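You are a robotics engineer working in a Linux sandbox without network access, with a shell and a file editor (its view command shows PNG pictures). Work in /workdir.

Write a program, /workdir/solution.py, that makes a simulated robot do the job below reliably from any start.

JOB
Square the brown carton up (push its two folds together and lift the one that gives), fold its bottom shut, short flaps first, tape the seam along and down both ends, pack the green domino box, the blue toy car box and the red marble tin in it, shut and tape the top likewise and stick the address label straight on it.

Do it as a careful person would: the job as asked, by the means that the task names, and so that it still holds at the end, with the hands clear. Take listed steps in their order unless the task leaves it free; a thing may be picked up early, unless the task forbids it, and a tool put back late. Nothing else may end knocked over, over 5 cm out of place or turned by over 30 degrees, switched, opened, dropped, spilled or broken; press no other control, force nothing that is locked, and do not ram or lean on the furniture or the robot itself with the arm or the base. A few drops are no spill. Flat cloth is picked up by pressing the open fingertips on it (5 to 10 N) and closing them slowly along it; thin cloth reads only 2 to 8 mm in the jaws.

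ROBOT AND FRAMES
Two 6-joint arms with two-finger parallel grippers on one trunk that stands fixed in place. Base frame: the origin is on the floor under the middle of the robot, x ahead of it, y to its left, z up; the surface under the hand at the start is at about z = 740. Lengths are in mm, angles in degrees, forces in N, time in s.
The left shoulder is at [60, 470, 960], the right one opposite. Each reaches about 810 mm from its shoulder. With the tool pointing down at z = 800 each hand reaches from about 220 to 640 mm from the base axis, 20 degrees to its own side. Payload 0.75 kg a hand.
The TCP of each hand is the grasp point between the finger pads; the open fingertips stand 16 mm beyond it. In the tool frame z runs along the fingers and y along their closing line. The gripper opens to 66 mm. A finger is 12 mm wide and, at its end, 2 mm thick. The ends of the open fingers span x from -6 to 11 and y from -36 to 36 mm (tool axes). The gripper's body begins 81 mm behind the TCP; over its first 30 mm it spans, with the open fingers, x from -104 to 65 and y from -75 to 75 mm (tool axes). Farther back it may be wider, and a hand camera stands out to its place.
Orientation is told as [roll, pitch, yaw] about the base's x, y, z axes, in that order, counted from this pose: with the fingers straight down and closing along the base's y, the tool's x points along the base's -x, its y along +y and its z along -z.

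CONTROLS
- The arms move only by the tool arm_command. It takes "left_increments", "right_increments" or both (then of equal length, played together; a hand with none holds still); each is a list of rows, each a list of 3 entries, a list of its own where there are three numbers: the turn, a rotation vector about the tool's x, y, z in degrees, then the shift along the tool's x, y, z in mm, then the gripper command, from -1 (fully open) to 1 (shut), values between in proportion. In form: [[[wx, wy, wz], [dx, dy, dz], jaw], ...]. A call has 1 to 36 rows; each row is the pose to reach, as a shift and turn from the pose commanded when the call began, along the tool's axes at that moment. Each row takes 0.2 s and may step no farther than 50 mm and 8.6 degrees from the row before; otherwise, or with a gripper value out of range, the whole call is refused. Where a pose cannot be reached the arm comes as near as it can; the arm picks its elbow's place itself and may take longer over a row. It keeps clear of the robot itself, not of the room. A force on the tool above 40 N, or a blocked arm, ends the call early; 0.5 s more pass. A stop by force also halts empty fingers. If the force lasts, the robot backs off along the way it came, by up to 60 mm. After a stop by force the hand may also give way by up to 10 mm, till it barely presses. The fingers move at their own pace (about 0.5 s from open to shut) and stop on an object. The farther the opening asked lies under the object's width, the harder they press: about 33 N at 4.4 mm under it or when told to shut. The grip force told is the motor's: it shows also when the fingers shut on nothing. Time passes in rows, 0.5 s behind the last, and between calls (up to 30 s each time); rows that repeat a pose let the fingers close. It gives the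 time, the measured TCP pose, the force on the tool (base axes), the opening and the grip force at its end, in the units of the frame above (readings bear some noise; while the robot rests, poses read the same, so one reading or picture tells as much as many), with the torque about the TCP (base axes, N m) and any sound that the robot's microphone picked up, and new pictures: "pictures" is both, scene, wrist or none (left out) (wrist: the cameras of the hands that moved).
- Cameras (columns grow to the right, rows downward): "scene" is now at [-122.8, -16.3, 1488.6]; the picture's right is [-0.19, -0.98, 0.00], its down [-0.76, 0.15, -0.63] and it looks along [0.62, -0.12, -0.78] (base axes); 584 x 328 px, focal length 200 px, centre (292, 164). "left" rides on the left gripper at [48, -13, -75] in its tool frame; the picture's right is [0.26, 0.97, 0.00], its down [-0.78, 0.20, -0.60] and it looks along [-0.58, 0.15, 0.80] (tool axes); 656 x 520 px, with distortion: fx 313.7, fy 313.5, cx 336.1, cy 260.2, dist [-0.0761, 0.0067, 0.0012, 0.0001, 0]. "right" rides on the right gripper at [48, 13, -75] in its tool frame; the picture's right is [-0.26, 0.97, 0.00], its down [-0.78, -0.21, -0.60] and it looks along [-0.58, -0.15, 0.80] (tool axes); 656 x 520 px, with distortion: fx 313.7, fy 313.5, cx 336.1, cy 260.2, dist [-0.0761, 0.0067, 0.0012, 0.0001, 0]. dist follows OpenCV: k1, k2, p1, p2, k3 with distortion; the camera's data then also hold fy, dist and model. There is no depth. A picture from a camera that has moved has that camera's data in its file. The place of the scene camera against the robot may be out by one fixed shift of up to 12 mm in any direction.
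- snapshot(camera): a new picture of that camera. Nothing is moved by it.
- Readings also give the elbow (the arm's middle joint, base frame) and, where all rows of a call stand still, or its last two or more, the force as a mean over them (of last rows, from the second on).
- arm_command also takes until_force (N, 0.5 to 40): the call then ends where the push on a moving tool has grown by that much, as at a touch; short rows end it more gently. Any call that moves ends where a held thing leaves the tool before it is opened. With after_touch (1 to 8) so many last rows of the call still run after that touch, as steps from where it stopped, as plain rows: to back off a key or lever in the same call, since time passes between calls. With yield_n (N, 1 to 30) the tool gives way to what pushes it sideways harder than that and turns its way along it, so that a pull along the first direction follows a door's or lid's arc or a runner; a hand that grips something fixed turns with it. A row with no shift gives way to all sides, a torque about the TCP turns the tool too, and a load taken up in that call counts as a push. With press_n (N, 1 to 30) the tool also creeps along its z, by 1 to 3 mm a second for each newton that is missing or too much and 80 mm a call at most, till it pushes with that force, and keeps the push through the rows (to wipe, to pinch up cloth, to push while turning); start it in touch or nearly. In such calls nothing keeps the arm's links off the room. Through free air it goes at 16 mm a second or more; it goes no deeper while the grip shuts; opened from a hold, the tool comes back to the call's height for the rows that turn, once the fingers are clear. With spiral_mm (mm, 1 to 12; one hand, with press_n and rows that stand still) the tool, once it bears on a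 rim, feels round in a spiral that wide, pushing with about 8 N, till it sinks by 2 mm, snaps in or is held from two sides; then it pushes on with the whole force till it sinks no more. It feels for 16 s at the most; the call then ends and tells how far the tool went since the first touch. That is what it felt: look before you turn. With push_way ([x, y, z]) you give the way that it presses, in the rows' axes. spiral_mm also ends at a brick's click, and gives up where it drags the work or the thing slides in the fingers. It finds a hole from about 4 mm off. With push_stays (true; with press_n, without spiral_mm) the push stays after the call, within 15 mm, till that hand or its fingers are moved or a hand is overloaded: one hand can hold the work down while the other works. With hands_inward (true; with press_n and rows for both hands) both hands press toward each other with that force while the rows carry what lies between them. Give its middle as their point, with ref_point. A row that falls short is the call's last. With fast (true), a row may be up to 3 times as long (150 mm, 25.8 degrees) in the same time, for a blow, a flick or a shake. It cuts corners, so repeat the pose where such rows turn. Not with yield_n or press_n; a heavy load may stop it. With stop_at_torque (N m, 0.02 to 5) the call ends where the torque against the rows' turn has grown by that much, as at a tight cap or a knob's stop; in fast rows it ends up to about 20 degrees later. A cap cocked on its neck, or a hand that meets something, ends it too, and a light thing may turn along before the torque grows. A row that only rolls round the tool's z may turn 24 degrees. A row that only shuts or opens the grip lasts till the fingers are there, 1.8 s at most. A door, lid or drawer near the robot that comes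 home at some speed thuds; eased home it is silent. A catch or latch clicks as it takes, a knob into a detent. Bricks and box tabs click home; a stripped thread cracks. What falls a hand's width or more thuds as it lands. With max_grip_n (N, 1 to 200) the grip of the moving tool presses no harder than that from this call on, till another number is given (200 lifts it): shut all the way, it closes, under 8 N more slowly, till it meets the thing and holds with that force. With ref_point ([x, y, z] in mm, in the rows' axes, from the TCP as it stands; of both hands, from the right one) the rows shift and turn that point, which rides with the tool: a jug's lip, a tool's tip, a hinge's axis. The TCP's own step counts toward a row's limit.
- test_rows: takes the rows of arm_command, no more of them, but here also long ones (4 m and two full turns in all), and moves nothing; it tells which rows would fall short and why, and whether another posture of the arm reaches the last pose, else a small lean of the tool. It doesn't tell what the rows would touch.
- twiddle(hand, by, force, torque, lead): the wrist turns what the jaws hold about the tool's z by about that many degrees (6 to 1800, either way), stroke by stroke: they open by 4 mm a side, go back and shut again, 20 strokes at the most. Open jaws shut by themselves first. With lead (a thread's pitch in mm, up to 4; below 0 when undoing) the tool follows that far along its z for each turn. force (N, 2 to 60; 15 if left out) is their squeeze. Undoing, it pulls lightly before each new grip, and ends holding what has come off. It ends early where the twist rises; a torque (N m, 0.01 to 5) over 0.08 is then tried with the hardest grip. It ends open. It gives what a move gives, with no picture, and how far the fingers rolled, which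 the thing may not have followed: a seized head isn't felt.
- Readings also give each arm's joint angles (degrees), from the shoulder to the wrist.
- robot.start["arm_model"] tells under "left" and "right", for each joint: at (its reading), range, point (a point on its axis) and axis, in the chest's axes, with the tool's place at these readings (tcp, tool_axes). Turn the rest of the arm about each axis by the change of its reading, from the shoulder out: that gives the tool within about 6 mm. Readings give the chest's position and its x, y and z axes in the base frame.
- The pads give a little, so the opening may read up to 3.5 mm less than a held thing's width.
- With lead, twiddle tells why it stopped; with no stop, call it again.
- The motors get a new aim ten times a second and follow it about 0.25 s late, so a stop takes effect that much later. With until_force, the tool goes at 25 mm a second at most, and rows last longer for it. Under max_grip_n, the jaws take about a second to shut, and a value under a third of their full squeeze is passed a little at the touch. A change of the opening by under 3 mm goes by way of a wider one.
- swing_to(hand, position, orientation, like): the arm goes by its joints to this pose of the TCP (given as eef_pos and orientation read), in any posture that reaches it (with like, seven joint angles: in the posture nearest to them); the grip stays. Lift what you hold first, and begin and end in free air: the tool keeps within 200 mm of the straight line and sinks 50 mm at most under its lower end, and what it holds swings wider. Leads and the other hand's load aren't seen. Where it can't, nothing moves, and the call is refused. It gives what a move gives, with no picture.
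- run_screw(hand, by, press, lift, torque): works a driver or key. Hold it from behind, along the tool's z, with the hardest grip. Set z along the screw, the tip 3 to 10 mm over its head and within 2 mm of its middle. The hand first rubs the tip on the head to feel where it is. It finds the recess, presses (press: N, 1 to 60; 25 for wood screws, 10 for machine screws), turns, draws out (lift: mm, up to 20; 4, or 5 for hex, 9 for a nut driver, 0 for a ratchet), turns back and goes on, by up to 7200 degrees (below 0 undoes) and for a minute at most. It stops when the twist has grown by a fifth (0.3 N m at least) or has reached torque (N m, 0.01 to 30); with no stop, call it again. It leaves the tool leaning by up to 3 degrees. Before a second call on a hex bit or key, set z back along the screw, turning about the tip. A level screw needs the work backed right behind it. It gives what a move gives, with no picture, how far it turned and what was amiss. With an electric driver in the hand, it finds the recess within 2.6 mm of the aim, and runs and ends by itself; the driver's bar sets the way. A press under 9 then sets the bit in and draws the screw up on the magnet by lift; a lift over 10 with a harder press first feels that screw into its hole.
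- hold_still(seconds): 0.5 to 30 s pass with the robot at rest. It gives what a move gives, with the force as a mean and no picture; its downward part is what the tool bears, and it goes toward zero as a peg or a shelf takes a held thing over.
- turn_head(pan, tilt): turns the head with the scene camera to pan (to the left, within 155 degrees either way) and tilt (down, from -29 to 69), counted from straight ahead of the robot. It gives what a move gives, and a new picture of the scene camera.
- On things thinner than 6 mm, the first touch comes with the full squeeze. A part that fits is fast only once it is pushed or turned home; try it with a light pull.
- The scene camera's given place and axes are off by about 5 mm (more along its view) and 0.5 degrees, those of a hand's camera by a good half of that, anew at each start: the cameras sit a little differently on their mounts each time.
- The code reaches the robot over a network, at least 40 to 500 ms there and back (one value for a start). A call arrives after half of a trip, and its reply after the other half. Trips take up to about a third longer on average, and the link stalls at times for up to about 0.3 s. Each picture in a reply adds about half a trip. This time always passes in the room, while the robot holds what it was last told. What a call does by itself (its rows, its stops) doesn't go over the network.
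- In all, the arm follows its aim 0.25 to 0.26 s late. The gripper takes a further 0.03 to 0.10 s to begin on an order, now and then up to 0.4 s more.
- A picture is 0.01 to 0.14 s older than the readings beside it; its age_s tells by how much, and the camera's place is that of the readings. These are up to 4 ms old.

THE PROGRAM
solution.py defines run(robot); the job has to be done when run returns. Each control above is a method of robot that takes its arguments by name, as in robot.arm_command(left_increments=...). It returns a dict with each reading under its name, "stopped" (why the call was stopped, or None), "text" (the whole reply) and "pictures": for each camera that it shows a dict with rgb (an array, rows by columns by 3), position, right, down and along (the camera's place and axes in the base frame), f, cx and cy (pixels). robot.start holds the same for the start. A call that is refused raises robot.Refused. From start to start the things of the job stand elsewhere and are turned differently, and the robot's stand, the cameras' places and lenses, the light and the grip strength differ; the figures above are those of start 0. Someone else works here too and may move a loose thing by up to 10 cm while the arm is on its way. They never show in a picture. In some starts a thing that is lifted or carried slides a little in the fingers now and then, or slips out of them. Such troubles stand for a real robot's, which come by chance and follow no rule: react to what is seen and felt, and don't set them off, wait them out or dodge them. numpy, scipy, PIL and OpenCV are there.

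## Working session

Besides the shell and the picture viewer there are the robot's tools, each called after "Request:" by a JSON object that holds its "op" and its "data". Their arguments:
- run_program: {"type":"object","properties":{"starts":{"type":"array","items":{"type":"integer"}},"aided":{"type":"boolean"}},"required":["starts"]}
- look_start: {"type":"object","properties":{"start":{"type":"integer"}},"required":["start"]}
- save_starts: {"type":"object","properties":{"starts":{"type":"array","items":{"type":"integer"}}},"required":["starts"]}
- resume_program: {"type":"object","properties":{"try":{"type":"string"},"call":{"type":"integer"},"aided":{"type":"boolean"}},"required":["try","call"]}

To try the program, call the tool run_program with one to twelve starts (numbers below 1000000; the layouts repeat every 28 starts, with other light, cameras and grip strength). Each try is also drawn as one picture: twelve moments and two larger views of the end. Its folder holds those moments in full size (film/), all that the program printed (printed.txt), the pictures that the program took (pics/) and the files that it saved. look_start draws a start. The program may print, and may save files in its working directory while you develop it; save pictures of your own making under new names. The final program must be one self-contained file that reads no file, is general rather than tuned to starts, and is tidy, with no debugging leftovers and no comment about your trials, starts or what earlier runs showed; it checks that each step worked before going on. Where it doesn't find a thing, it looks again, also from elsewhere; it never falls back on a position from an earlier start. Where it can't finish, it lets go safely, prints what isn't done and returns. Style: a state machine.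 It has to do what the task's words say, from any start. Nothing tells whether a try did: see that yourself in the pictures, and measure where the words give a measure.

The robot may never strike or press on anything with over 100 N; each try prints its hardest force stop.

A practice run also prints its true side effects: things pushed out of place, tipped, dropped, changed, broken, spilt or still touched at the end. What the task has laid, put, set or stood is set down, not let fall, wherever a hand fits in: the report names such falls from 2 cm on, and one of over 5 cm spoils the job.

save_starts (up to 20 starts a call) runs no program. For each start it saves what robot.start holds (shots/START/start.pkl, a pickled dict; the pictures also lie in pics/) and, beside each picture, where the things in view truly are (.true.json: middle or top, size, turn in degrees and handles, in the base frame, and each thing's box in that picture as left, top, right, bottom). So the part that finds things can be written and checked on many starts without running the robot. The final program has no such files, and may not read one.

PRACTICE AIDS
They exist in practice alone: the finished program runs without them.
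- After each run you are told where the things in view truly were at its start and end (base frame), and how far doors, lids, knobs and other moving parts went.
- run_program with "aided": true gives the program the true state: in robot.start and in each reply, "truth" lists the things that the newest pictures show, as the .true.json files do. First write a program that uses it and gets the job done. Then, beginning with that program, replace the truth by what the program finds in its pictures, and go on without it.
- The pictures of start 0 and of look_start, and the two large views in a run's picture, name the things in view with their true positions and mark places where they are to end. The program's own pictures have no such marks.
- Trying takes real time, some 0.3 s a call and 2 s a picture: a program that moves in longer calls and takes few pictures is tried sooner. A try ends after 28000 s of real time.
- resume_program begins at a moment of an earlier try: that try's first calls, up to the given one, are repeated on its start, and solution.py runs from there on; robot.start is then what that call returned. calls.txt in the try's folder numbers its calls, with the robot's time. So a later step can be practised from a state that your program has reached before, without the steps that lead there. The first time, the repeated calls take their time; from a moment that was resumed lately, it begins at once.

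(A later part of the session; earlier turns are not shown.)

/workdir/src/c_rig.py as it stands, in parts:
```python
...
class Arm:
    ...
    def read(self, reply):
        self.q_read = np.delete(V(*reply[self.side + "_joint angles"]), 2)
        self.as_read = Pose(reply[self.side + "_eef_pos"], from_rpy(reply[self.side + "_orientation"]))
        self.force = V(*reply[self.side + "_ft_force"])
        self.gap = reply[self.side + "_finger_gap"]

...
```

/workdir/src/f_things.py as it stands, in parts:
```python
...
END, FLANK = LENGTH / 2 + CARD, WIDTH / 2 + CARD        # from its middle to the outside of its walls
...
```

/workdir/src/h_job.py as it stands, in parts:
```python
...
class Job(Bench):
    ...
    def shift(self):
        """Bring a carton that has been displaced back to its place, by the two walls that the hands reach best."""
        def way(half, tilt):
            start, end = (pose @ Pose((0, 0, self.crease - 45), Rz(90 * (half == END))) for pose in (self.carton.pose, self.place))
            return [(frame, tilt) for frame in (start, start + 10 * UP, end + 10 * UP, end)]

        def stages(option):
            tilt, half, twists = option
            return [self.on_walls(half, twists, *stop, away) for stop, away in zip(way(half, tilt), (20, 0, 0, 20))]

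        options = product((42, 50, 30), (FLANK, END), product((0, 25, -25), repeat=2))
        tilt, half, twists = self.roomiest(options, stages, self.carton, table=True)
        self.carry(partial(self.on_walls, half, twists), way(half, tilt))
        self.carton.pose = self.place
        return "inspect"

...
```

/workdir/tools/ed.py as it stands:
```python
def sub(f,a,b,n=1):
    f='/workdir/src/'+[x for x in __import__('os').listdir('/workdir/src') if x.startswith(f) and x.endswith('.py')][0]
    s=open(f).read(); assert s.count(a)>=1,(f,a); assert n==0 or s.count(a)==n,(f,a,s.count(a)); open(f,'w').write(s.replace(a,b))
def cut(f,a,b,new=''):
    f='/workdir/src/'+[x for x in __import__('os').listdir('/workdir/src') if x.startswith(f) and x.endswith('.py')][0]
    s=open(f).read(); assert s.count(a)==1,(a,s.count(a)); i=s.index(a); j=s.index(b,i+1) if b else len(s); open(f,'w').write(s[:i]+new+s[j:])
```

```bash
cd /workdir && cat src/c_rig.py src/b_route.py
```

```text
# ---------------------------------------------------------------- moving the arms

OPEN, SHUT = -1.0, 1.0
Row = namedtuple("Row", "aim q play jaw push")


def jaw_for(gap):
    return float(np.clip(1 - gap / 33.0, OPEN, SHUT))


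class Arm:
    """One arm. All poses and joint angles are true ones, that is readings plus offsets."""

    SOFTNESS = V(0.33, 0.21, 0.2, 0.72, 0.3, 2.0)    # degrees that each joint gives per N m
    MASSES = V(0.92, 0.87, 0.3)                      # kg, as if at elbow, wrist and TCP
    STRENGTH = 11.2                                  # N m that the shoulder lifts against its friction

    def __init__(self, side):
        self.side = side
        self.offsets = np.zeros(6)      # true joint angles less the motors' readings
        self.mount = None               # the hand camera in the tool frame
        self.table_colour = None        # as that camera sees it
        self.q_read = None
        self.aim = None                 # pose last commanded, as the motors count
        self.unsure = True              # whether that pose is in doubt, as at first and after a stop
        self.q_goal = None              # joint angles last asked for
        self.play = np.zeros(6)         # the way each joint last moved, -1 to 1
        self.trim = np.zeros(6)         # lag that the friction model leaves over
        self.push = np.zeros(3)         # force that the tool is to exert
        self.jaw = OPEN
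        self.force = np.zeros(3)
        self.gap = 66.0
        self.held = None                # the thing in the fingers
        self.hold = None                # its pose in the tool frame

    def read(self, reply):
        self.q_read = np.delete(V(*reply[self.side + "_joint angles"]), 2)
        self.as_read = Pose(reply[self.side + "_eef_pos"], from_rpy(reply[self.side + "_orientation"]))
        self.force = V(*reply[self.side + "_ft_force"])
        self.gap = reply[self.side + "_finger_gap"]

    @property
    def q(self):
        return self.q_read + self.offsets

    @property
    def pose(self):
        return forward(self.side, self.q)

    @property
    def goal(self):
        return forward(self.side, self.q_goal)

    @property
    def tips(self):
        return self.pose.at(0, 0, 16)

    @property
    def blocked(self):
        """Whether the hand feels more force than friction and the wanted push account for."""
        return norm(self.force + self.push) > 17

    @property
    def load(self):
        """Points on what the hand holds, in the tool frame."""
        return self.hold.at(self.held.bulk) if self.held else np.zeros((0, 3))

    def command_for(self, q, play, push=(0, 0, 0)):
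        """The pose to command so that weight, friction and the push leave the joints at q."""
        arms = levers(self.side, q)
        load = -9.81 * arms[:, :, 2] @ self.MASSES
        sag = V(0, 0.31, -0.16, 0, 0.05, 0) + V(0, 0.165, 0.13, 0.86, 0.26, 0) * load
        friction = V(0.18, 0.52, 0.43, 0.15, 0.26, 0.2) + V(0, 0.098, 0, 0.25, 0.07, 0) * np.abs(load)
        return forward(self.side, q - self.offsets - sag + friction * play - self.trim + self.give(q, push), Pose(SHOULDER[self.side]))

    def reserve(self, q):
        """What the shoulder has to spare for lifting the arm and its load, in N m."""
        reach = norm((forward(self.side, q).at(self.hold.p) - SHOULDER[self.side])[:2]) / 1000 if self.held else 0
        return self.STRENGTH + 9.81 * levers(self.side, q)[1, :, 2] @ self.MASSES - self.push[2] * reach

    def give(self, q, push):
        """How far the joints give way under a push."""
        return self.SOFTNESS * (levers(self.side, q)[:, 2] @ push) if np.any(push) else np.zeros(6)

    def solve(self, pose, near=None):
        q = nearest_posture(self.side, pose, self.q_goal if near is None else near)
        if q is None or slack(q) < -2:
            raise OutOfReach(self.side, pose)
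        return q


class Rig:
    """Both arms, and the calls that move them."""

    ROW, ROWS = (49.0, 8.4), 36

    def __init__(self, robot):
        self.robot = robot
        self.left, self.right = self.arms = Arm("left"), Arm("right")
        self.things = []                # what stands on the table
        self.fences = []                # further parts to keep out of
        self.head = ORIGIN              # correction to the told pose of the scene camera
        self.table_colour = None        # as that camera sees it
        self.sounds = []                # all that the microphone has picked up
        self.take(robot.start)
        for arm in self.arms:
            arm.aim, arm.q_goal = arm.as_read, arm.q
            arm.mount = arm.as_read.inv() @ mount_of(robot.start["pictures"][arm.side])

    def take(self, reply):
        for line in re.findall(r"^heard: (.*)", reply.get("text", ""), re.MULTILINE):
            self.sounds += line.split(", ")
        for arm in self.arms:
            if arm.side + "_eef_pos" in reply:
                arm.read(reply)
                if arm.held:
                    arm.held.pose = arm.pose @ arm.hold
        return reply

    def call(self, name, **arguments):
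        return self.take(getattr(self.robot, name)(**arguments))

    def swing(self, arm, q, push=(0, 0, 0)):
        """Go by the joints through free air. This also makes the commanded pose known exactly."""
        arm.play = np.clip(np.trunc((q - arm.q) / 0.3), -1, 1)
        arm.trim = np.zeros(6)
        aim = arm.command_for(q, arm.play, push)
        reply = self.call("swing_to", hand=arm.side, position=aim.p.tolist(), orientation=to_rpy(aim.R).tolist(),
                          like=np.insert(q - arm.offsets, 2, 0).tolist())
        arm.aim, arm.q_goal, arm.unsure = aim, np.array(q), bool(reply["stopped"])

    def run(self, joints, jaws=None, push=None, rest=False, **options):
        """Play lists of joint angles, one list for each moving arm, in step. Trouble if that is stopped.

        jaws gives lists of gripper commands likewise, push the forces to build up on the way.
        With rest the command ends in the middle of the friction, where the joints do not creep.
        """
        count = max(len(qs) for qs in joints.values())
        plan = {}
        for arm, qs in joints.items():
            grips, force = (jaws or {}).get(arm, [arm.jaw]), (push or {}).get(arm, arm.push)
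            plan[arm] = [(qs[min(i, len(qs) - 1)], grips[min(i, len(grips) - 1)],
                          arm.push + (force - arm.push) * min(i + 1, count) / count, i < count + 2)
                         for i in range(count + 3 * rest)]
        done, slips = 0, 0
        while done < count + 3 * rest:
            rows, reached = self.rows_for({arm: steps[done:] for arm, steps in plan.items()})
            stop = self.send(rows, options)
            if not stop:
                done += reached[-1]
                continue
            # Fingers that only brush past card count as holding it, so this stop can be idle.
            slips += 1
            if "left the tool" not in stop or slips > 12 or any(arm.held and arm.gap < arm.held.width / 2 for arm in joints):
                raise Trouble(stop.splitlines()[0])
            for arm in joints:
                self.swing(arm, arm.q, plan[arm][min(done + reached[-1], count) - 1][2])
            row = re.search(r"row (\d+)", stop)
            done += ([0] + reached)[min(int(row.group(1)) - 1, len(reached))] if row else 0

    def rows_for(self, plan):
        """Rows for one call, and for each row how many steps of the plan are done after it."""
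        last = {arm: Row(arm.aim, arm.q_goal, arm.play, arm.jaw, arm.push) for arm in plan}
        rows, reached = {arm: [] for arm in plan}, []
        for i, steps in enumerate(zip(*plan.values())):
            new, parts = {}, 1
            for arm, (q, jaw, force, moving) in zip(plan, steps):
                urge = q - last[arm].q if norm(q - last[arm].q) > 0.01 else arm.give(q, force - last[arm].push)
                play = np.clip(last[arm].play + urge / 0.15, -1, 1) * moving
                arm.trim = arm.trim * np.exp(-np.abs(q - last[arm].q) / 4)
                new[arm] = Row(arm.command_for(q, play, force), q, play, jaw, force)
                parts = max(parts, *np.ceil(np.divide(last[arm].aim.gap(new[arm].aim), self.ROW)).astype(int))
            if len(reached) + parts > self.ROWS and reached:
                break
            for arm in plan:
                rows[arm] += [new[arm]._replace(aim=last[arm].aim.blend(new[arm].aim, t))
                              for t in np.arange(1, parts + 1) / parts]
            reached += [i] * (parts - 1) + [i + 1]
            last = new
        return rows, reached

    def send(self, rows, options):
        """One call of arm_command. Gives the reason if it was stopped."""
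        arguments = dict(options, pictures="none")
        for arm, arm_rows in rows.items():
            steps = [(arm.aim.inv() @ row.aim, row.jaw) for row in arm_rows]
            arguments[arm.side + "_increments"] = [[turn_of(s.R).tolist(), s.p.tolist(), float(jaw)] for s, jaw in steps]
        reply = self.call("arm_command", **arguments)
        for arm in self.arms:
            arm.unsure |= bool(reply["stopped"])
        for arm, arm_rows in rows.items():
            if reply["stopped"]:
                row = min(arm_rows, key=lambda r: sum(r.aim.gap(arm.as_read)))
                arm.aim, arm.q_goal, arm.jaw, arm.push = arm.as_read, arm.q, row.jaw, np.zeros(3)
            else:
                arm.aim, arm.q_goal, arm.play, arm.jaw, arm.push = arm_rows[-1]
        return reply["stopped"]

    def move(self, paths, step=25.0, spin=6.0, hold=0, **options):
        """Move tools along straight lines. paths maps arms to their poses, or is a list of such maps."""
        if isinstance(paths, list):
            paths = {arm: [stage[arm] for stage in paths] for arm in paths[0]}
        paths = {arm: p if isinstance(p, list) else [p] for arm, p in paths.items()}
        now = {arm: arm.goal for arm in paths}
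        joints = {arm: [] for arm in paths}
        for i in range(max(len(p) for p in paths.values())):
            ahead = {arm: p[min(i, len(p) - 1)] for arm, p in paths.items()}
            parts = max(1, *(int(np.ceil(max(np.divide(now[arm].gap(ahead[arm]), (step, spin))) - 1e-6)) for arm in paths))
            for arm in paths:
                for t in np.arange(1, parts + 1) / parts:
                    joints[arm].append(arm.solve(now[arm].blend(ahead[arm], t), joints[arm][-1] if joints[arm] else None))
            now = ahead
        self.run({arm: qs + qs[-1:] * hold for arm, qs in joints.items()}, **options)

    def glide(self, arm, stops, step=42.0, spin=7.5, past=None, **options):
        """Move by the joints, evenly, through a list of joint angles, and more slowly close past solids."""
        joints, q = [], arm.q_goal
        for stop in stops:
            probe = [forward(arm.side, q + t * (stop - q)) for t in np.linspace(0, 1, 9)]
            parts = max(max(np.divide(a.gap(b), (step, spin))) for a, b in zip(probe, probe[1:])) * 8
            parts = int(np.ceil(max(parts, np.abs(stop - q).max() / 10, 1)))
            for ahead in np.linspace(q, stop, parts + 1)[1:]:
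                rows = int(np.ceil(55 / max(clearance(arm, ahead, past), 20))) if past else 1
                joints += list(np.linspace(q, ahead, rows + 1)[1:])
                q = ahead
        self.run({arm: joints}, **options)

    def other(self, arm):
        return self.left if arm is self.right else self.right

    def standing(self, *but):
        """The things with a known place that are in no hand."""
        return [t for t in self.things if t.pose and t not in but + (self.left.held, self.right.held)]

    def surroundings(self, *but, table=True):
        return [TABLE_TOP] * table + [STAND] + self.fences + [part for thing in self.standing(*but) for part in thing.room_taken()]

    def obstacles(self, arm):
        return Solids(self.surroundings() + room_taken(self.other(arm)))

    def posture_for(self, arm, poses):
        """Joint angles for the first pose, such that the others can follow without a wrist flip."""
        best = None
        for first in postures(arm.side, poses[0]):
            qs = [first]
            for a, b in zip(poses, poses[1:]):
                for t in (0.25, 0.5, 0.75, 1):
                    qs.append(None if qs[-1] is None else nearest_posture(arm.side, a.blend(b, t), qs[-1]))
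            if qs[-1] is not None and min(map(slack, qs)) >= 0:
                cost = joint_length(first, arm.q_goal) + 8 * max(12 - min(map(slack, qs)), 0) + 40 * (first[4] < 0)
                if best is None or cost < best[0]:
                    best = cost, first
        if best is None:
            raise OutOfReach(arm.side, poses[0])
        return best[1]

    def travel(self, arm, *poses, jaw=None):
        """Go round all obstacles to the first pose, or to joint angles. The other poses are the ones to follow."""
        target = self.posture_for(arm, poses) if isinstance(poses[0], Pose) else poses[0]
        jaw = arm.jaw if jaw is None else jaw
        arm.gap = max(arm.gap, 33 * (1 - jaw))
        solids = self.obstacles(arm)
        self.glide(arm, find_route(arm, target, solids), past=solids, jaws={arm: [jaw]}, rest=not arm.unsure)
        if arm.unsure:
            self.swing(arm, target, arm.push)

    def settle(self, *arms, within=2.5, tries=2):
        """Correct what is left between the goal and the reading. For free air only."""
        for _ in range(tries):
            off = [a for a in arms if max(np.divide(a.pose.gap(a.goal), (1, 0.4))) > within and not a.blocked]
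            if not off:
                return
            for arm in off:
                error = arm.q - arm.q_goal
                error[np.abs(error) < V(0.06, 0.06, 0.08, 0.15, 0.15, 0.25)] = 0
                reverse = error * arm.play > 0
                error[reverse & (np.abs(error) < 0.25)] = 0
                arm.play = np.where(error != 0, -np.sign(error), arm.play)
                arm.trim = np.clip(np.where(reverse & (error != 0), -0.1 * np.sign(error), arm.trim + error), -2, 2)
            self.run({arm: [arm.q_goal] for arm in off}, rest=True)

    def grip(self, jaws, rows=3, **options):
        self.run({arm: [arm.q_goal] * rows for arm in jaws}, {arm: [jaw] for arm, jaw in jaws.items()}, **options)

    def press(self, forces, rows=3):
        self.run({arm: [arm.q_goal] * rows for arm in forces}, push=forces)

    def bear_down(self, arm, force):
        """Press down, and go lower till that is felt."""
        self.press({arm: -force * UP})
        for _ in range(3):
            if arm.force[2] < 0.75 * force:
                self.move({arm: arm.goal - 3 * UP})

    def picture(self, arm=None):
        """A new picture of an arm's camera, or of the scene camera, with its true place."""
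        name = arm.side if arm else "scene"
        data = self.call("snapshot", camera=name)["pictures"][name]
        hands = []
        for each in self.arms:
            fingers, limbs, body = arm_parts(each.side, each.q, each.gap)
            hands += fingers + limbs + [body] * (each is not arm)
        return Camera(data, arm.pose @ arm.mount if arm else self.head @ mount_of(data), hands, (arm or self).table_colour)

# ---------------------------------------------------------------- finding a free way


def lattice(xs, ys, zs):
    return np.array([(x, y, z) for x in xs for y in ys for z in zs], float)


GRIPPER_BODY = np.vstack([lattice((-18, 18), np.linspace(-78, 78, 5), (-75, -112)),
                          lattice((62,), (-34, 0, 34), (-75, -110)),
                          lattice((-119, -99, -79, -58), (-21, 0, 21), np.linspace(-88, -155, 5)),
                          lattice((-32, 32), (-32, 32), (-150, -200))])


FINGER = [np.vstack([lattice((-6, 11), (0, 3), (17,)), lattice((-15, 18), (0, 25), (-38,))]),
          lattice((-15, 18), (0, 42), (-40, -75))]


def hand_points(gap):
    """Points on the outside of a hand, in the tool frame. The fingers are wedges."""
    fingers = [lattice((-6 - 0.25 * d, 11 + 0.25 * d), np.array([-1, 1]) * (gap / 2 + 2 + min(0.45 * d, 24)), (16 - d,))
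               for d in (0, 22, 44, 66)]
    return np.vstack(fingers + [GRIPPER_BODY])


def arm_parts(side, q, gap):
    """Fingers, limbs and gripper body as convex parts, to blank them out of pictures."""
    elbow, wrist, tool = links(side, q)
    fingers = [tool.at(part * V(1, s, 1) + V(0, s * gap / 2, 0)) for s in (-1, 1) for part in FINGER]
    limbs = [np.vstack([lattice((-42, 42), (-42, 42), (-42, 42)) + end for end in ends])
             for ends in ((SHOULDER[side], elbow), (elbow, wrist))]
    return fingers, limbs, tool.at(GRIPPER_BODY)


class Solids:
    """Convex parts to keep clear of, each given by its corner points."""

    def __init__(self, parts):
        faces = [np.unique(ConvexHull(part).equations.round(4), axis=0) for part in parts]
        self.faces, self.first = np.vstack(faces), np.cumsum([0] + [len(f) for f in faces[:-1]])

    def distance(self, points):
        """About how far each point is from the nearest part; below zero inside."""
        return np.maximum.reduceat(points @ self.faces[:, :3].T + self.faces[:, 3], self.first, axis=1).min(1)


ORIGIN = Pose((0, 0, 0))
TABLE_TOP, STAND = lattice((0, 2000), (-2000, 2000), (0, TABLE)), lattice((-500, 185), (-800, 800), (0, 833))


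def instruction_card(table_edge):
    """The room at the back of the table where the card with the instructions leans."""
    return Pose((table_edge + 405, 0, TABLE), Ry(22)).at(lattice((0, 300), (-395, 110), (0, 320)))


def clearance(arm, q, solids):
    """The least distance from hand, load and forearm to the solids."""
    elbow, wrist, tool = links(arm.side, q)
    outline = tool.at(np.vstack([hand_points(arm.gap), arm.load]))
    return min(solids.distance(outline).min(), solids.distance(np.linspace(elbow, wrist, 6)).min() - 40)


def room_taken(arm):
    """An arm where it stands, as parts for the other one to avoid."""
    elbow, wrist, tool = links(arm.side, arm.q_goal)
    forearm = Pose(elbow, axes(wrist - elbow, x=UP)).at(lattice((-40, 40), (-40, 40), (-40, FOREARM + 40)))
    return [forearm] + [tool.at(part) for part in (hand_points(arm.gap), arm.load) if len(part)]


def joint_length(a, b):
    return norm((a - b) * V(1, 1, 0.8, 0.4, 0.5, 0.25))


def find_route(arm, target, solids, margin=28.0):
    """Joint angles to pass, the target last, that keep the arm clear of the solids."""
    nodes = [arm.q_goal, target]
    ends = [(forward(arm.side, q), clearance(arm, q, solids)) for q in nodes]

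    def free(q):
        tool = forward(arm.side, q)
        needed = min([margin] + [room - 4 + 0.15 * norm(tool.p - pose.p) for pose, room in ends])
        return slack(q) >= 0 and clearance(arm, q, solids) >= needed

    def open_between(a, b):
        steps = np.linspace(a, b, int(joint_length(a, b) / 1.5) + 2)
        return all(free(q) for q in np.random.default_rng(0).permutation(steps))

    random = np.random.default_rng(0)
    shut = set()
    for _ in range(8):
        while True:
            cost = np.array([[0 if (i, j) in shut else joint_length(a, b) + 10 for j, b in enumerate(nodes)]
                             for i, a in enumerate(nodes)])
            before = shortest_path(cost, indices=0, return_predecessors=True)[1]
            if before[1] < 0:
                break
            way = [1]
            while way[0]:
                way.insert(0, before[way[0]])
            blocked = next(((i, j) for i, j in zip(way, way[1:]) if not open_between(nodes[i], nodes[j])), None)
            if blocked is None:
                return [nodes[i] for i in way[1:]]
            shut |= {blocked, blocked[::-1]}
        for t in np.repeat((0, 0.5, 1), 5):
            q = nodes[0] + t * (target - nodes[0]) + random.normal(V(-6, -14, 0, 0, 0, 0), V(10, 10, 12, 10, 14, 10))
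            if free(q):
                nodes.append(q)
    raise Trouble("there is no free way for the %s arm" % arm.side)
```

```bash
cd /workdir && cat tools/dry.py && cat tools/mk && cat dev/hx.py
```

```text
"""kinematic dry run on the saved layouts: dry.py [starts] """
import warnings; warnings.simplefilter('ignore')
import os; os.environ['OMP_NUM_THREADS']=os.environ['OPENBLAS_NUM_THREADS']='1'
import glob, sys, json, pickle, traceback
for _f in ['']: exec(compile(''.join(open(f).read() for f in sorted(glob.glob('/workdir/src/[a-y]_*.py'))), 'all', 'exec'))
np.set_printoptions(precision=0, suppress=True, linewidth=200)
def truth0(s):
    T={}
    for c in ['left','right','scene']:
        for t in json.load(open(f'/workdir/shots/{s}/pics/000_{c}.true.json'))['things']: T[t['name']]=t
    return T
NAMES={'carton':'brown carton','tape gun':'red tape gun','label':'address label','domino box':'green domino box','toy car box':'blue toy car box','marble tin':'red marble tin'}
class Fake:
    Refused = RuntimeError
    def __init__(s, n):
        s.start = pickle.load(open(f'/workdir/shots/{n}/start.pkl','rb')); s.calls=0; s.rows=0; s.pics=0
        s.q = {h: np.delete(V(*s.start[h+'_joint angles']),2) for h in SIDE}; s.gap={h:66. for h in SIDE}
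    def reply(s):
        r = dict(stopped=None, text="heard: rip, snap"); s.calls+=1
        for h in SIDE:
            P = forward(h, s.q[h])
            r.update({h + '_joint angles': np.insert(s.q[h], 2, 0), h + '_eef_pos': P.p, h + '_orientation': to_rpy(P.R), h + '_ft_force': [0, 0, 10], h + '_finger_gap': s.gap[h]})
        return r
    def __getattr__(s, n): return lambda **k: s.reply()
class Cam:
    def share(s,*a,**k): return 1.0,1.0
    def warmth(s,p): return 1.0*(len(p)<10)
CACHE={}; EDGES=json.load(open('/workdir/tools/edges.json')); table_edge=lambda c:EDGES[str(CUR['s'])]
STAT={}; CUR={}; EXTRA=json.load(open('/workdir/tools/extra.json'))
def stack():
    f=sys._getframe(2); out=[]
    while f:
        out.append(f); f=f.f_back
        if f and f.f_code.co_name=='work': return out[::-1]
    return []
def note(job, arm, qs):
    st=stack(); name=st[0].f_code.co_name+('' if job.crease==BOTTOM_UP else '^')+(str(len(job.to_pack)) if st[0].f_code.co_name=='pack' else '')
    busy=[f.f_locals.get('thing') for f in st]+([job.label] if 'label' in name else [])+([job.gun] if name.startswith('tape') and any(f.f_code.co_name=='put_back' for f in st) else [])
    travel=any(f.f_code.co_name=='travel' for f in st)
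    for q in qs:
        e,w,tool=links(arm.side,q); P=tool.at(np.vstack([hand_points(arm.gap),arm.load])); F=np.linspace(e,w,6)
        def cl(parts):
            key=b''.join(p.tobytes() for p in parts)
            if key not in CACHE: CACHE[key]=Solids(parts)
            return min(CACHE[key].distance(P).min(),CACHE[key].distance(F).min()-40)
        o=job.other(arm); O=links(o.side,o.q_goal)[2].at(np.vstack([hand_points(o.gap),o.load]))
        vals={'res':35*arm.reserve(q) if name[:4]!='tape' or travel else 35*(arm.reserve(q)+(arm.push[2]-3.5*bool(arm.held))*norm((tool.at(arm.hold.p if arm.held else 0*UP)-SHOULDER[arm.side])[:2])/1000*bool(arm.held)),'q5':abs(q[4]) if not travel else 99,'slack':slack(q),'stand':cl([STAND]),'card':cl(job.fences[-1:] or [STAND]),'arms':np.linalg.norm(P[:,None]-O,axis=2).min()}
        if P[:,2].min()<850:
          for t in job.standing(job.carton,*busy): vals[t.name]=cl(t.room_taken())
        for k,v in vals.items():
            key=(name,arm.side[0],k)
            if v<STAT.get(key,(1e9,))[0]: STAT[key]=(v,CUR['id'],st[0].f_lineno)
            if v<LIM.get(k,6): CUR.setdefault('bad',{}).setdefault(key,set()).add(CUR['s'])
LIM={'q5':8,'slack':1,'stand':8,'arms':15,'res':5}
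_send=Rig.send; _swing=Rig.swing
def send(self, rows, options):
    for arm,r in rows.items():
        self.robot.q[arm.side]=r[-1].q; g=33*(1-r[-1].jaw)
        t=[f.f_locals.get('thing') for f in stack() if f.f_code.co_name=='pick_up']
        self.robot.gap[arm.side]=max(g,arm.held.width if arm.held else t[0].width if t else 0)
    n=len(r); self.robot.rows+=n; old={a:a.q_goal for a in rows}
    for i in range(n-1,-1,-3):
        for a in rows: a.q_goal=rows[a][i].q
        for a in rows: note(self,a,[rows[a][i].q])
    return _send(self, rows, options)
def swing(self, arm, q, *a): self.robot.q[arm.side]=q; return _swing(self, arm, q, *a)
def picture(self, arm=None): self.robot.pics+=1; return Cam()
Rig.send=send; Rig.swing=swing; Rig.picture=picture
def fit(thing,*a,**k): thing.pose=thing.pose+0; return Match(1.,1.)
def search(thing,*a,**k):
    if 'level' in k: thing.pose=CUR['job'].carton.pose+105*UP; return Match(1.,1.)
    t=CUR['T'].get(NAMES[thing.name]) or EXTRA.get(str(CUR['s']),{}).get(thing.name) or (dict(centre=[569,-466,0],yaw=10) if thing.name=='tape gun' else dict(centre=[505,-45],yaw=-90))
    thing.pose=Pose(V(*t['centre'][:2],740),Rz(t['yaw'])); return Match(1.,1.)
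_lc=Job.look_at_carton
def look_at_carton(self):
    if abs(self.carton.pose.yaw-self.work_place.yaw-7)<.1: self.carton.pose=self.work_place
    if CUR.get('pert') and self.carton.shape is not lying_carton and not CUR.pop('shifted',0):
        d=CUR['pert']; self.carton.pose=place(*(self.place.p[:2]+d[:2]),self.place.yaw+d[2])
    _lc(self)
_sh=Job.shift
def shift(self):
    CUR['shifted']=1; return _sh(self)
Job.shift=shift
Job.look_at_carton=look_at_carton
_ch=Job.check_hold
def check_hold(self,arm,*v):
    if arm.held is self.gun and os.environ.get('DROOP'):
        G=arm.hold; arm.hold=G.turned(float(os.environ['DROOP'])*G.R[:,1],np.zeros(3))
    else: _ch(self,arm,*v)
Job.check_hold=check_hold
Job.calibrate=lambda self:'survey'
def recover(self):
    if not os.environ.get("PERT") or self.attempt>1: raise SystemExit
    return "inspect"
Job.recover=recover
if __name__=='__main__':
  import multiprocessing as mp, time
  args=[a for a in sys.argv[1:] if a.isdigit()]
  for a in sys.argv[1:]:
    if a.startswith('stop='): setattr(Job,a[5:],lambda self:'done')
  PERTS=eval(os.environ.get('PERT','[None]'))
  def one(a):
    k,s=divmod(a,100)
    STAT.clear(); CUR.clear(); CUR.update(s=s,id=a,pert=PERTS[k],T=truth0(s)); r=Fake(s); job=CUR['job']=Job(r); t0=time.process_time()
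    try: job.work('calibrate')
    except SystemExit: print('  ^ start',s,PERTS[k])
    if args and not PERTS[0]: print(s,'calls',r.calls,'rows',r.rows,'pics',r.pics,'time %.0f'%(r.rows*.2+r.calls*.9+r.pics*2),'cpu %.0f'%(time.process_time()-t0))
    return {k:STAT[k] for k in CUR.get('bad',{})}
  res=mp.Pool(2).map(one,[100*k+s for s in list(map(int,args)) or range(28) for k in range(len(PERTS))],1); LINES=''.join(open(f).read() for f in sorted(glob.glob('/workdir/src/[a-y]_*.py'))).split('\n')
  for key in dict.fromkeys(k for r in res for k in r):
    v=sorted(r[key] for r in res if key in r); print(*key,' '.join('%.0f@%d'%x[:2] for x in v[:6]),'(%d)'%len(v),'|',LINES[v[0][2]-1].strip()[:60])
#!/usr/bin/env python3
# mk [stop=a,b] [x=extra.py] [run:call ...]: build a dev solution;  mk final: the plain one
import sys, glob, pickle, zlib, base64, time, py_compile
src = ''.join(open(f).read() for f in sorted(glob.glob('/workdir/src/[a-y]_*.py')))
if sys.argv[1:] != ['final']:
    src += open('/workdir/dev/hx.py').read()
    for a in sys.argv[1:]:
        if a.startswith('stop='): src += '\nSTOP = %r\n' % a[5:].split(',')
        elif a.startswith('x='): src += open('/workdir/dev/' + a[2:]).read()
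        else:
            r, c = a.split(':'); d = glob.glob('/workdir/runs/%s*' % r.replace('/', '_start'))[0] if '/' not in r else '/workdir/runs/' + r.replace('/', '_start')
            print(d.split('/')[-1], c)
            src += '\nRESUME.append(%r)\n' % base64.b64encode(zlib.compress(pickle.load(open(d + '/dev.pk', 'rb'))['hist'][int(c)]))
open('/workdir/solution.py', 'w').write(src); py_compile.compile('/workdir/solution.py', doraise=True); print('built', time.strftime('%T'))

# ---- dev harness
import pickle, base64, zlib, sys, traceback, io, types, time as _time
np.set_printoptions(precision=1, suppress=True, linewidth=200)
KNOWN = ('clock', 'left_', 'right_', 'chest', 'head pan', 'left joints', 'right joints', 'truth', 'stops so far')
DEV = dict(calls=0, clock=0.0, state='', job=None); TRACE = []; HIST = {}; SEEN = {}; PICS = {}; FITS = []
STATES = [n for n in '''calibrate survey inspect make_room loosen square stand_up fold_bottom_ends fold_sides hold_shut fetch_gun tape check_tape
 turn_over pack check_packed fold_top shift stick_label check_label recover'''.split() if hasattr(Job, n)]
class _P(pickle.Pickler):
    def persistent_id(self, o):
        if isinstance(o, (type, types.FunctionType)) and globals().get(o.__name__) is o and o.__module__ == Job.__module__: return o.__name__
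class _U(pickle.Unpickler):
    def persistent_load(self, n): return globals()[n]
def dumps(o): f = io.BytesIO(); _P(f).dump(o); return f.getvalue()
def loads(b): return _U(io.BytesIO(b)).load()
def caller():
    f = sys._getframe(2); out = []
    while f:
        if f.f_code.co_name in STATES: return '%s:%d %s' % (f.f_code.co_name, f.f_lineno, '>'.join(out[::-1][:2]))
        out.append(f.f_code.co_name); f = f.f_back
    return ''
def log(*a): print('#%d t%.0f' % (DEV['calls'], DEV['clock']), *a)
_call = Rig.call
def call(self, name, **k):
    r = _call(self, name, **k); DEV['calls'] += 1; DEV['clock'] = r.get('clock', DEV['clock']); where = caller()
    SEEN.update({t['name']: t for t in r.get('truth', [])})
    extra = [l for l in r.get('text', '').split('\n') if l and l != 'taken' and not l.startswith(KNOWN)]
    if extra and not all(e.startswith('heard: rip') for e in extra): log('   !', where, ' | '.join(extra)[:170])
    TRACE.append(dict(n=DEV['calls'], t=DEV['clock'], name=name, where=where, truth=r.get('truth'), extra=extra,
                      arms={a.side: dict(q=a.q, goal=a.q_goal, play=a.play, trim=a.trim, push=a.push, force=a.force, gap=a.gap, jaw=a.jaw, held=a.held and a.held.name) for a in self.arms},
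                      things={t.name: (t.pose.p, t.pose.R, t.angles.copy()) for t in self.things if t.pose}))
    return r
Rig.call = call
_send = Rig.send
def send(self, rows, options):
    stop = _send(self, rows, options)
    for a in rows: TRACE[-1]['arms'][a.side].update(play=[r.play for r in rows[a] if r.play.any()][-1:], goal=rows[a][-1].q, push=rows[a][-1].push, jaw=rows[a][-1].jaw)
    return stop
Rig.send = send
_picture = Rig.picture
def picture(self, arm=None):
    c = _picture(self, arm); c.n = DEV['calls']
    PICS[c.n] = dict(name=arm.side if arm else 'scene', p=c.pose.p, R=c.pose.R, hands=c.hands, table=c.table_colour, where=caller()); return c
Rig.picture = picture
_fit = fit
def fit(thing, cameras, spread, others=(), coarsest=16):
    before = dumps(thing); P, A = thing.pose, thing.angles; m = _fit(thing, cameras, spread, others, coarsest); by = sys._getframe(1).f_code.co_name.replace('<genexpr>', 'has_moved').replace('confirm_best', 'confirm')
    if by != 'search' and coarsest:
        FITS.append(dict(n=DEV['calls'], by=by, thing=before, after=dumps(thing), pics=[getattr(c, 'n', 0) for c in cameras], spread=spread, others=others, coarsest=coarsest, match=tuple(m)))
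        D = P.inv() @ thing.pose
        log('  ', by, thing.name, 'q%.2f s%.2f' % m, 'd', D.p.round().astype(int), turn_of(D.R).round().astype(int), *([thing.angles.round().astype(int)] if len(A) else []), *error(thing))
    return m
def error(thing):
    name = {'tape gun': 'red tape gun', 'label': 'address label', 'domino box': 'green domino box', 'toy car box': 'blue toy car box', 'marble tin': 'red marble tin'}.get(thing.name)
    t = {t['name']: t for t in TRACE[-1]['truth'] or []}.get(name)
    return ['err', (thing.pose.local(t['centre']) - V(0, 0, {'tape gun': 29, 'label': 75}.get(thing.name, thing.points[:, 2].max() / 2))).round().astype(int)] if t else []
_share = Camera.share
def share(self, colour, points):
    r = _share(self, colour, points)
    if sys._getframe(1).f_code.co_name in ('check_packed',): SHARES.append('%s %.3f/%.1f' % (colour, *r))
    return r
Camera.share = share; SHARES = []
_warmth = Camera.warmth
def warmth(self, points):
    r = _warmth(self, points)
    if len(points) > 10: SHARES[-1] = '%.1f' % (SHARES[-1] - r)
    else: SHARES.append(r)
    return r
Camera.warmth = warmth
def goods_truth():
    c = SEEN.get('brown carton inside'); out = []
    if c and DEV['job'].crease == UPRIGHT:
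        F = Pose((*c['top'][:2], 740), Rz(wrap(c['yaw'] + 35, 180) - 35))
        for n, t in SEEN.items():
            if ('box' in n or 'tin' in n or n == 'address label') and norm(F.local(t['centre'])[:2]) < 130:
                out.append('%s %s %d/%d' % (n.split()[1][:3], F.local(t['centre']).round().astype(int), wrap(t['yaw'] - F.yaw, 90) * ('tin' not in n), t['tilt']))
    return ' '.join(out)
def carton_truth():
    T = {n.replace('brown carton', 'c').strip(): t for n, t in SEEN.items() if n.startswith('brown carton')}
    if 'c' not in T: return ''
    return '%s yaw %s tilt %s ' % (np.round(T['c']['centre']).astype(int), T['c'].get('yaw'), T['c'].get('tilt')) + ' '.join(
        '%s=%.0f' % (''.join(w[0] for w in n.split()[1:] if w != 'flap'), t['now']) for n, t in sorted(T.items()) if 'now' in t and abs(t['now']) >= .5)
class Stop(BaseException): pass
def wrap_state(name):
    inner = getattr(Job, name)
    def state(self):
        key = DEV['calls']
        HIST[key] = dumps(dict(job={k: v for k, v in self.__dict__.items() if k not in ('robot', 'trouble')}, base=BASE, state=name, calls=key, clock=DEV['clock'], seen=SEEN))
        c = self.carton
        if name != 'inspect': log('==', name, *([c.pose.p[:2].round().astype(int), round(c.pose.yaw), c.angles.round().astype(int)] if c.pose else []), '| truth', carton_truth())
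        DEV.setdefault('visits', Counter())[name] += 1
        if name in STOP or '%s%d' % (name, DEV['visits'][name]) in STOP:
            if DEV['state']: raise Stop()
        DEV['state'] = name
        if name == 'recover':
            DEV['recovers'] = DEV.get('recovers', 0) + 1
            if DEV['recovers'] > RECOVERS: raise Stop()
        SHARES.clear(); result = inner(self)
        if name.startswith('check'): log('  ->', result, *SHARES, goods_truth())
        return result
    setattr(Job, name, state)
RECOVERS = 3; STOP = (); RESUME = []
for _n in STATES: wrap_state(_n)
def run(robot):
    for side in SIDE: robot.start.setdefault('pictures', {}).setdefault(side, dict(position=[0, 0, 0], along=[0, 0, 1], right=[1, 0, 0]))
    job = DEV['job'] = Job(robot); state = 'calibrate'
    off = lambda S: max(np.abs(a.q_read - b.q_read).max() for a, b in zip(job.arms, S['job']['arms']))
    for S in sorted((loads(zlib.decompress(base64.b64decode(blob))) for blob in RESUME), key=off):
        if robot.start.get('clock', 0) > 5:
            print('resumed, off by', *[a.q_read - b.q_read for a, b in zip(job.arms, S['job']['arms'])])
            job.__dict__.update(S['job']); BASE.update(S['base']); SEEN.update(S['seen']); DEV.update(calls=S['calls'], clock=S['clock']); state = S['state'].replace('lift_fold', 'square')
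            globals().get('patch', lambda j: None)(job); break
    else:
        if robot.start.get('clock', 0) > 5: print('no state to resume'); return
    try: job.work(state)
    except Stop: pass
    except Exception: print(traceback.format_exc()[-1200:])
    log('end')
    pickle.dump(dict(hist=HIST, trace=TRACE, pics=PICS, fits=FITS, base={k: (v.p, v.R) for k, v in BASE.items()}), open('dev.pk', 'wb')); print(' ' * 2500)
```

```bash
cd /workdir && cat src/f_things.py src/d_cam.py
```

```text
# ---------------------------------------------------------------- the things, and finding them in pictures

CARD, LENGTH, WIDTH, FLAP = 3.5, 240.0, 170.0, 86.0     # the carton's card, inner length and width, and flaps
END, FLANK = LENGTH / 2 + CARD, WIDTH / 2 + CARD        # from its middle to the outside of its walls
FLAT = 2.0                                              # the angle between its walls as it comes
BOTTOM_UP, UPRIGHT = 187.0, 103.0                       # height of the long flaps' creases, in the two ways it stands
ROLLER, ROLLER_RADIUS = V(143, -49, 29), 11.5           # in the tape gun's frame
GUN_WEIGHT = 3.5
LABEL = 92.0, 100.0
TAPE_TAIL = 45.0                                        # down a wall; the tails of top and bottom are not to meet


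def box(length, width, low, high):
    return lattice((-length / 2, length / 2), (-width / 2, width / 2), (low, high))


def drum(x, y, radius, low, high):
    return np.array([(x + radius * cosd(a), y + radius * sind(a), z) for a in range(0, 360, 15) for z in (low, high)])


def cuboid(length, width, height):
    return [box(length, width, 0, height)]


def tin():
    return [drum(0, 0, 27.5, 0, 52)]


def label():
    """The label as it sticks out of its feeder."""
    return [box(*LABEL, 75, 75.2)]


def lying_carton(angle):
    """The open tube on its long wall, from flat (0) to square (90). The frame is under that wall's middle."""
    rise = V(WIDTH * cosd(angle), 0, WIDTH * sind(angle) - 2.5 * cosd(angle))
    folds = [V(-LENGTH / 2, 0, CARD), V(LENGTH / 2, 0, CARD), V(LENGTH / 2, 0, CARD) + rise, V(-LENGTH / 2, 0, CARD) + rise]
    parts = []
    for a, b, inset in zip(folds, folds[1:] + folds[:1], (3, 5, 3, 5)):
        wall = Pose((a + b) / 2, axes(np.cross(b - a, (0, -1, 0)), x=b - a))
        parts += [wall.at(box(norm(b - a), 101, 0, CARD)), wall.at(box(norm(b - a) - 2 * inset, 101 + 2 * FLAP, 0, CARD))]
    return parts


def standing_carton(crease, skew, near, far, right, left):
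    """The carton on end, with the angles of its upper flaps. The frame is under its middle, x from near to far."""
    shear = np.array([[1, sind(skew), 0], [0, cosd(skew), 0], [0, 0, 1]])
    parts = [box(2 * END, 2 * FLANK, 0, crease - 3)]
    for yaw, out, span, height, angle in ((180, END, WIDTH, crease - 4, near), (0, END, WIDTH, crease - 4, far),
                                          (-90, FLANK, LENGTH, crease, right), (90, FLANK, LENGTH, crease, left)):
        hinge = Pose((0, 0, 0), Rz(yaw)) @ Pose((out - CARD / 2, 0, height), Ry(-angle))
        parts.append(hinge.at(box(CARD, span - 2, -2, FLAP)))
    return [part @ shear.T for part in parts]


def tape_gun():
    """Handle, roll, the tape on its way to the roller, and the roller, with the gun lying on its side."""
    return [lattice((-152, -25), (-27, -7), (14, 44)), drum(38.5, 9.5, 53, 4, 56),
            np.vstack([lattice((80,), (40, 42), (5, 53)), lattice((130, 132), (-53,), (5, 53))]), drum(*ROLLER[:2], ROLLER_RADIUS, 5, 53)]


class Thing:
    """Something with a pose and perhaps angles. Its shape is a list of convex parts in its own frame.

    width is what it reads in the fingers, unseen are points of it that do not show in its colours,
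    and yaws are the ways it may be turned.
    """

    def __init__(self, name, shape, colours, print_colours=(), angles=(), width=0.0, unseen=(), yaws=range(0, 360, 15)):
        self.name, self.shape, self.colours, self.print_colours = name, shape, colours, print_colours
        self.width, self.unseen, self.yaws = width, np.reshape(unseen, (-1, 3)), yaws
        self.pose, self.angles = None, V(*angles)

    @property
    def points(self):
        return np.vstack(self.shape(*self.angles))

    @property
    def bulk(self):
        return np.vstack([self.points, self.unseen])

    @property
    def middle(self):
        return self.pose.at((self.points.min(0) + self.points.max(0)) / 2)

    def parts(self, change=None):
        pose, angles = (self.pose, self.angles) if change is None else self.changed(change)
        return [pose.at(part) for part in self.shape(*angles)]

    def changed(self, change):
        return self.pose @ Pose(change[3:6], turn(change[:3])), self.angles + change[6:]

    def room_taken(self):
        """Convex parts for the arms to avoid. A hollow thing counts as filled."""
        parts = self.shape(*self.angles)
        parts = [self.points] if len(self.angles) else parts + [self.unseen] * (len(self.unseen) > 0)
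        return [self.pose.at(part) for part in parts]

    def evidence(self, camera, others):
        """Where the picture has the thing's colours, and how much each pixel counts."""
        colours = camera.colours
        counts = camera.clear * colours["lit"] * (1 - cv2.dilate(camera.silhouette(others), np.ones((7, 7), np.uint8)))
        found = np.maximum.reduce([colours[name] for name in self.colours])
        found = cv2.morphologyEx(found, cv2.MORPH_CLOSE, np.ones((5, 5), np.uint8))
        for name in self.print_colours:
            counts = counts * (1 - cv2.dilate(colours[name], np.ones((3, 3), np.uint8)))
        if self.print_colours and not len(self.angles):
            for outline in cv2.findContours((found * camera.clear > 0.7).astype(np.uint8), cv2.RETR_EXTERNAL, cv2.CHAIN_APPROX_SIMPLE)[0]:
                cv2.fillConvexPoly(found, cv2.convexHull(outline), 1)
        return found, counts


Match = namedtuple("Match", "quality seen")


def on_table(shift, spin, *angles):
    """How far each unknown of a fit may be from its guess, for a thing that stands on a level."""
    return V(0, 0, spin, shift, shift, 0, *angles)


def fit(thing, cameras, spread, others=(), coarsest=16):
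    """Move the thing till its outline matches the pictures; others are parts to blank out.

    Gives how well the outline matches (1 is perfect), and how much of it shows.
    """
    points = thing.pose.at(thing.points)
    radius = np.linalg.norm(points - points.mean(0), axis=1).max()
    lever = np.concatenate([np.full(3, 57.3 / radius), np.ones(3), np.full(len(thing.angles), 0.6)])
    windows = []
    for camera in cameras:
        scale = camera.f / norm(points.mean(0) - camera.pose.p)
        left, top, wide, high = cv2.boundingRect(camera.silhouette(thing.parts()))
        pad = int(scale * (20 + 4 * coarsest))
        crop = np.s_[max(top - pad, 0):top + high + pad, max(left - pad, 0):left + wide + pad]
        if min(wide, high) > 2:
            windows.append((camera, crop, scale, *(layer[crop] for layer in thing.evidence(camera, others))))
    if not windows:
        return Match(0.0, 0.0)

    def misfit(change, cell):
        parts, result = thing.parts(change), []
        for camera, crop, scale, found, counts in windows:
            residual = (camera.silhouette(parts)[crop] - found) * counts
            size = np.maximum(np.round(V(*found.shape[::-1]) / (cell * scale)), 2).astype(int)
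            coarse = cv2.GaussianBlur(cv2.resize(residual, tuple(size), interpolation=cv2.INTER_AREA), None, 0.8)
            result.append(coarse.ravel() * np.sqrt(0.15 * cell**3 * min(scale, 1) ** 2))
        return np.concatenate(result)

    change = np.zeros(len(spread))
    for cell in [c for c in (32, 16, 8, 4, 2) if c <= coarsest]:
        free = np.flatnonzero(spread > (np.arange(len(spread)) >= 6) * (cell > 4) * cell * 0.45)
        prior = np.diag(spread[free] ** -2.0)
        for _ in range(6):
            probes = np.diag(lever * max(cell / 2, 1.5))[free]
            slope = np.array([(misfit(change + p, cell) - misfit(change - p, cell)) / (2 * p.sum()) for p in probes])
            normal = slope @ slope.T + prior
            step = -np.linalg.solve(normal, slope @ misfit(change, cell) + prior @ change[free])
            size = np.abs(step / lever[free]).max() / cell
            change[free] += step / max(size / 1.5, 1)
            if size < 0.15:
                break
    thing.pose, thing.angles = thing.changed(change)
    tally = np.zeros((2, 3))
    for camera, crop, scale, found, counts in windows:
        mask = camera.silhouette(thing.parts())[crop]
        for row, region in zip(tally, (mask, 1 - mask)):
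            depth = cv2.distanceTransform(region, cv2.DIST_L2, 3)
            band = (depth > 1 + scale) & (depth < 3 + 6 * scale)
            row += (found * counts)[band].sum(), counts[band].sum(), band.sum()
    inside, outside = tally[:, 0] / np.maximum(tally[:, 1], 30)
    return Match(inside - outside, tally[0, 1] / max(tally[0, 2], 1))


def search(thing, camera, others=(), level=TABLE):
    """Look for the thing anywhere on the table in one picture, and leave it at the best place."""
    found, counts = thing.evidence(camera, others)
    top = level + thing.points[:, 2].max()
    table = camera.silhouette([lattice((215, 740), (-640, 500), (TABLE, top))])
    gain = ((2 * found - 1) * counts).astype(np.float32)
    blobs = cv2.morphologyEx(((found * counts > 0.4) * table).astype(np.uint8), cv2.MORPH_CLOSE, np.ones((5, 5), np.uint8))
    _, _, stats, centres = cv2.connectedComponentsWithStats(blobs)
    middle = thing.points.mean(0)

    def placed(pixel, yaw):
        return Pose(camera.on_level(pixel, level + middle[2]) - Rz(yaw) @ middle, Rz(yaw))

    def best_near(pixel, yaw):
        """Slide the outline over the picture, to where it covers the most."""
        thing.pose = placed(pixel, yaw)
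        mask = camera.silhouette(thing.parts()).astype(np.float32)
        left, upper, wide, high = cv2.boundingRect(mask.astype(np.uint8))
        if min(wide, high) < 2:
            return 0.0, thing.pose
        reach = max(wide, high) // 3
        around = np.pad(gain, reach)[upper:upper + high + 2 * reach, left:left + wide + 2 * reach]
        _, worth, _, best = cv2.minMaxLoc(cv2.matchTemplate(around, mask[upper:upper + high, left:left + wide], cv2.TM_CCORR))
        return worth, placed(pixel + best - reach, yaw)

    results = [(0.0, Match(0.0, 0.0), thing.pose)]
    for blob in np.argsort(-stats[1:, cv2.CC_STAT_AREA])[:6] + 1:
        guesses = [best_near(centres[blob], yaw) for yaw in thing.yaws]
        worth, thing.pose = max(guesses, key=lambda guess: guess[0])
        if worth > 0.2 * camera.silhouette(thing.parts()).sum():
            match = fit(thing, [camera], on_table(40, 30, *0 * thing.angles), others)
            results.append((match.quality * np.sqrt(match.seen), match, thing.pose))
    _, match, thing.pose = max(results, key=lambda result: result[0])
    return match

# ---------------------------------------------------------------- cameras and colours


NEAREST_EDGE = 225      # the robot's stand hides the table nearer than this


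def mount_of(data):
    """The pose (x right, y down, z along) that the robot tells for a picture."""
    return Pose(data["position"], axes(data["along"], x=data["right"]))


def ramp(values, low, high):
    return np.clip((values - low) / (high - low), 0, 1)


class Camera:
    """A picture, freed of lens distortion, with the pose that it was taken from."""

    def __init__(self, data, pose, hands=(), table_colour=None):
        rgb = np.asarray(data["rgb"], np.uint8)
        zoom = 2 if data["f"] < 250 else 1
        self.pose, self.hands, self.table_colour = pose, hands, table_colour
        self.size = (rgb.shape[1] * zoom, rgb.shape[0] * zoom)
        self.f, self.centre = data["f"] * zoom * 0.96, V(data["cx"], data["cy"]) * zoom
        lens = np.array([[data["f"], 0, data["cx"]], [0, data.get("fy", data["f"]), data["cy"]], [0, 0, 1]])
        ideal = np.array([[self.f, 0, self.centre[0]], [0, self.f, self.centre[1]], [0, 0, 1]])
        maps = cv2.initUndistortRectifyMap(lens, V(*data.get("dist", np.zeros(5))), None, ideal, self.size, cv2.CV_32FC1)
        self.rgb = cv2.remap(rgb, *maps, cv2.INTER_CUBIC, borderMode=cv2.BORDER_REPLICATE)

    def project(self, points):
        local = self.pose.local(points)
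        return self.centre + self.f * local[..., :2] / np.maximum(local[..., 2:], 1.0)

    def on_level(self, pixel, z):
        ray = self.pose.R @ np.append((pixel - self.centre) / self.f, 1)
        return self.pose.p + ray * (z - self.pose.p[2]) / min(ray[2], -1e-3)

    def silhouette(self, parts, near=12.0):
        """The mask that convex parts, each given by its corner points, cover in the picture."""
        mask = np.zeros(self.size[::-1], np.uint8)
        for points in parts:
            local = self.pose.local(points)
            ahead, behind = local[local[:, 2] >= near], local[local[:, 2] < near][:, None]
            cuts = ahead + (behind - ahead) * (ahead[:, 2:] - near) / (ahead[:, 2:] - behind[:, :, 2:])
            local = np.vstack([ahead, cuts.reshape(-1, 3)])
            if len(local):
                pixels = np.clip(self.centre + self.f * local[:, :2] / local[:, 2:], -2e4, 2e4)
                cv2.fillConvexPoly(mask, cv2.convexHull(np.round(16 * pixels).astype(np.int32)), 1, cv2.LINE_8, 4)
        return mask

    @cached_property
    def clear(self):
        """Where the robot is not in the way."""
        return 1 - cv2.dilate(self.silhouette(self.hands), np.ones((7, 7), np.uint8))

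    def pixels_at(self, points):
        """Rows and columns of those points that the picture shows."""
        pixels = np.round(self.project(points)).astype(int)
        columns, rows = pixels[((pixels >= 0) & (pixels < self.size)).all(1)].T
        return rows[self.clear[rows, columns] > 0], columns[self.clear[rows, columns] > 0]

    @cached_property
    def colours(self):
        """How surely each pixel has each of the job's colours, from 0 to 1, judged against the table's."""
        r, g, b = np.moveaxis(np.log(cv2.GaussianBlur(self.rgb.astype(np.float32), None, 0.8) + 3) - self.table_colour, 2, 0)
        warm, cool, light = r - g, b - g, np.maximum(np.maximum(r, g), b)
        lit = ramp(light, -1.35, -0.95)
        brownish = ramp(cool, -0.09, -0.19) * ramp(warm, -0.12, -0.02) * ramp(warm + 0.6 * cool, 0.09, 0.02) * lit
        return {"lit": lit, "brown": brownish, "table": ramp(np.hypot(warm, cool), 0.14, 0.1) * ramp(np.abs(g), 0.7, 0.5),
                "orange": brownish * ramp(warm - cool, 0.5, 0.7) * ramp(warm, 0.12, 0.2),
                "red": ramp(warm + 0.4 * cool, 0.3, 0.55) * lit,
                "green": ramp(warm + cool, -0.2, -0.45) * ramp(cool, 0.15, 0.05) * ramp(warm, -0.15, -0.25) * lit,
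                "blue": ramp(cool - warm, 0.45, 0.7) * ramp(cool, 0.15, 0.28) * lit,
                "yellow": ramp(cool, -0.3, -0.6) * ramp(warm + 0.15 * cool, 0.08, 0) * ramp(light, 0, 0.3),
                "white": ramp(light - 2.5 * np.maximum(warm, -0.14), 0.55, 0.85) * ramp(np.hypot(warm + 0.1, cool), 0.24, 0.17)}

    def share(self, colour, points):
        """How much of a colour the picture shows at these points, and how many of them it shows."""
        seen = self.pixels_at(points)
        return float(self.colours[colour][seen].sum() / max(len(seen[0]), 1)), len(seen[0]) / len(points)

    def warmth(self, points):
        """How much more red than blue the picture has at these points; not a number if it hardly shows them."""
        red, _, blue = self.rgb[self.pixels_at(points)].T + 3.0
        return np.median(np.log(red / blue)) if len(red) > len(points) / 3 else np.nan


def table_colour(cameras):
    """The colour that these pictures show the bare table in, as logarithms."""
    points = lattice(np.linspace(300, 700, 40), np.linspace(-560, 420, 60), (TABLE,))
    logs = np.log(np.vstack([camera.rgb[camera.pixels_at(points)] for camera in cameras]) + 3.0)
    tints = logs[:, [0, 2]] - logs[:, 1:2]
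    middle = V(0.15, -0.12)
    for radius in (0.15, 0.1, 0.07, 0.05, 0.05):
        near = np.linalg.norm(tints - middle, axis=1) < radius
        middle = np.median(tints[near], axis=0) if near.any() else middle
    return (np.median(logs[near if near.any() else ~near, 1]) + V(middle[0], 0, middle[1])).astype(np.float32)


def table_edge(camera):
    """How far ahead the table begins, or comes out from under the robot's stand."""
    rows = [lattice((x,), range(-500, 300, 5), (TABLE,)) for x in range(400, NEAREST_EDGE - 1, -5)]
    shares = V(*(camera.share("table", row)[0] + camera.share("brown", row)[0] for row in rows))
    return rows[np.cumsum(shares - 0.62).argmax()][0, 0]
```

```bash
cd /workdir && cat > /tmp/e.py <<'EOF'
exec(open('/workdir/tools/ed.py').read())
sub('h', '''zip(way(half, tilt), (20, 0, 0, 20))]''', '''zip(way(half, tilt), (28, 0, 0, 28))]''')
sub('h', '''product((42, 50, 30), (FLANK, END), product((0, 25, -25), repeat=2))''', '''product((42, 52, 30, 62), (FLANK, END), product((0, 25, -25, 45, -45), repeat=2))''')
EOF
python3 /tmp/e.py && time PERT="[(60,-80,10),(-60,-70,-15),(-70,70,-25),(30,40,12),(-30,-30,-10),(0,-60,0)]" python3 tools/dry.py 3 0 2>&1 | tail -40
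```

```text
shift^ r slack 0@3 0@303 0@503 (3) | 
shift^ r q5 4@200 8@503 (2) | 
shift^ l stand 1@400 1@100 (2) | 
shift^ r stand -11@200 (1) | 
real	6m0.245s
user	11m46.869s
sys	0m4.890s
```

```bash
cd /workdir && cp -r src dev/src_v5 && tools/mk
```

```text
built 04:06:25
```

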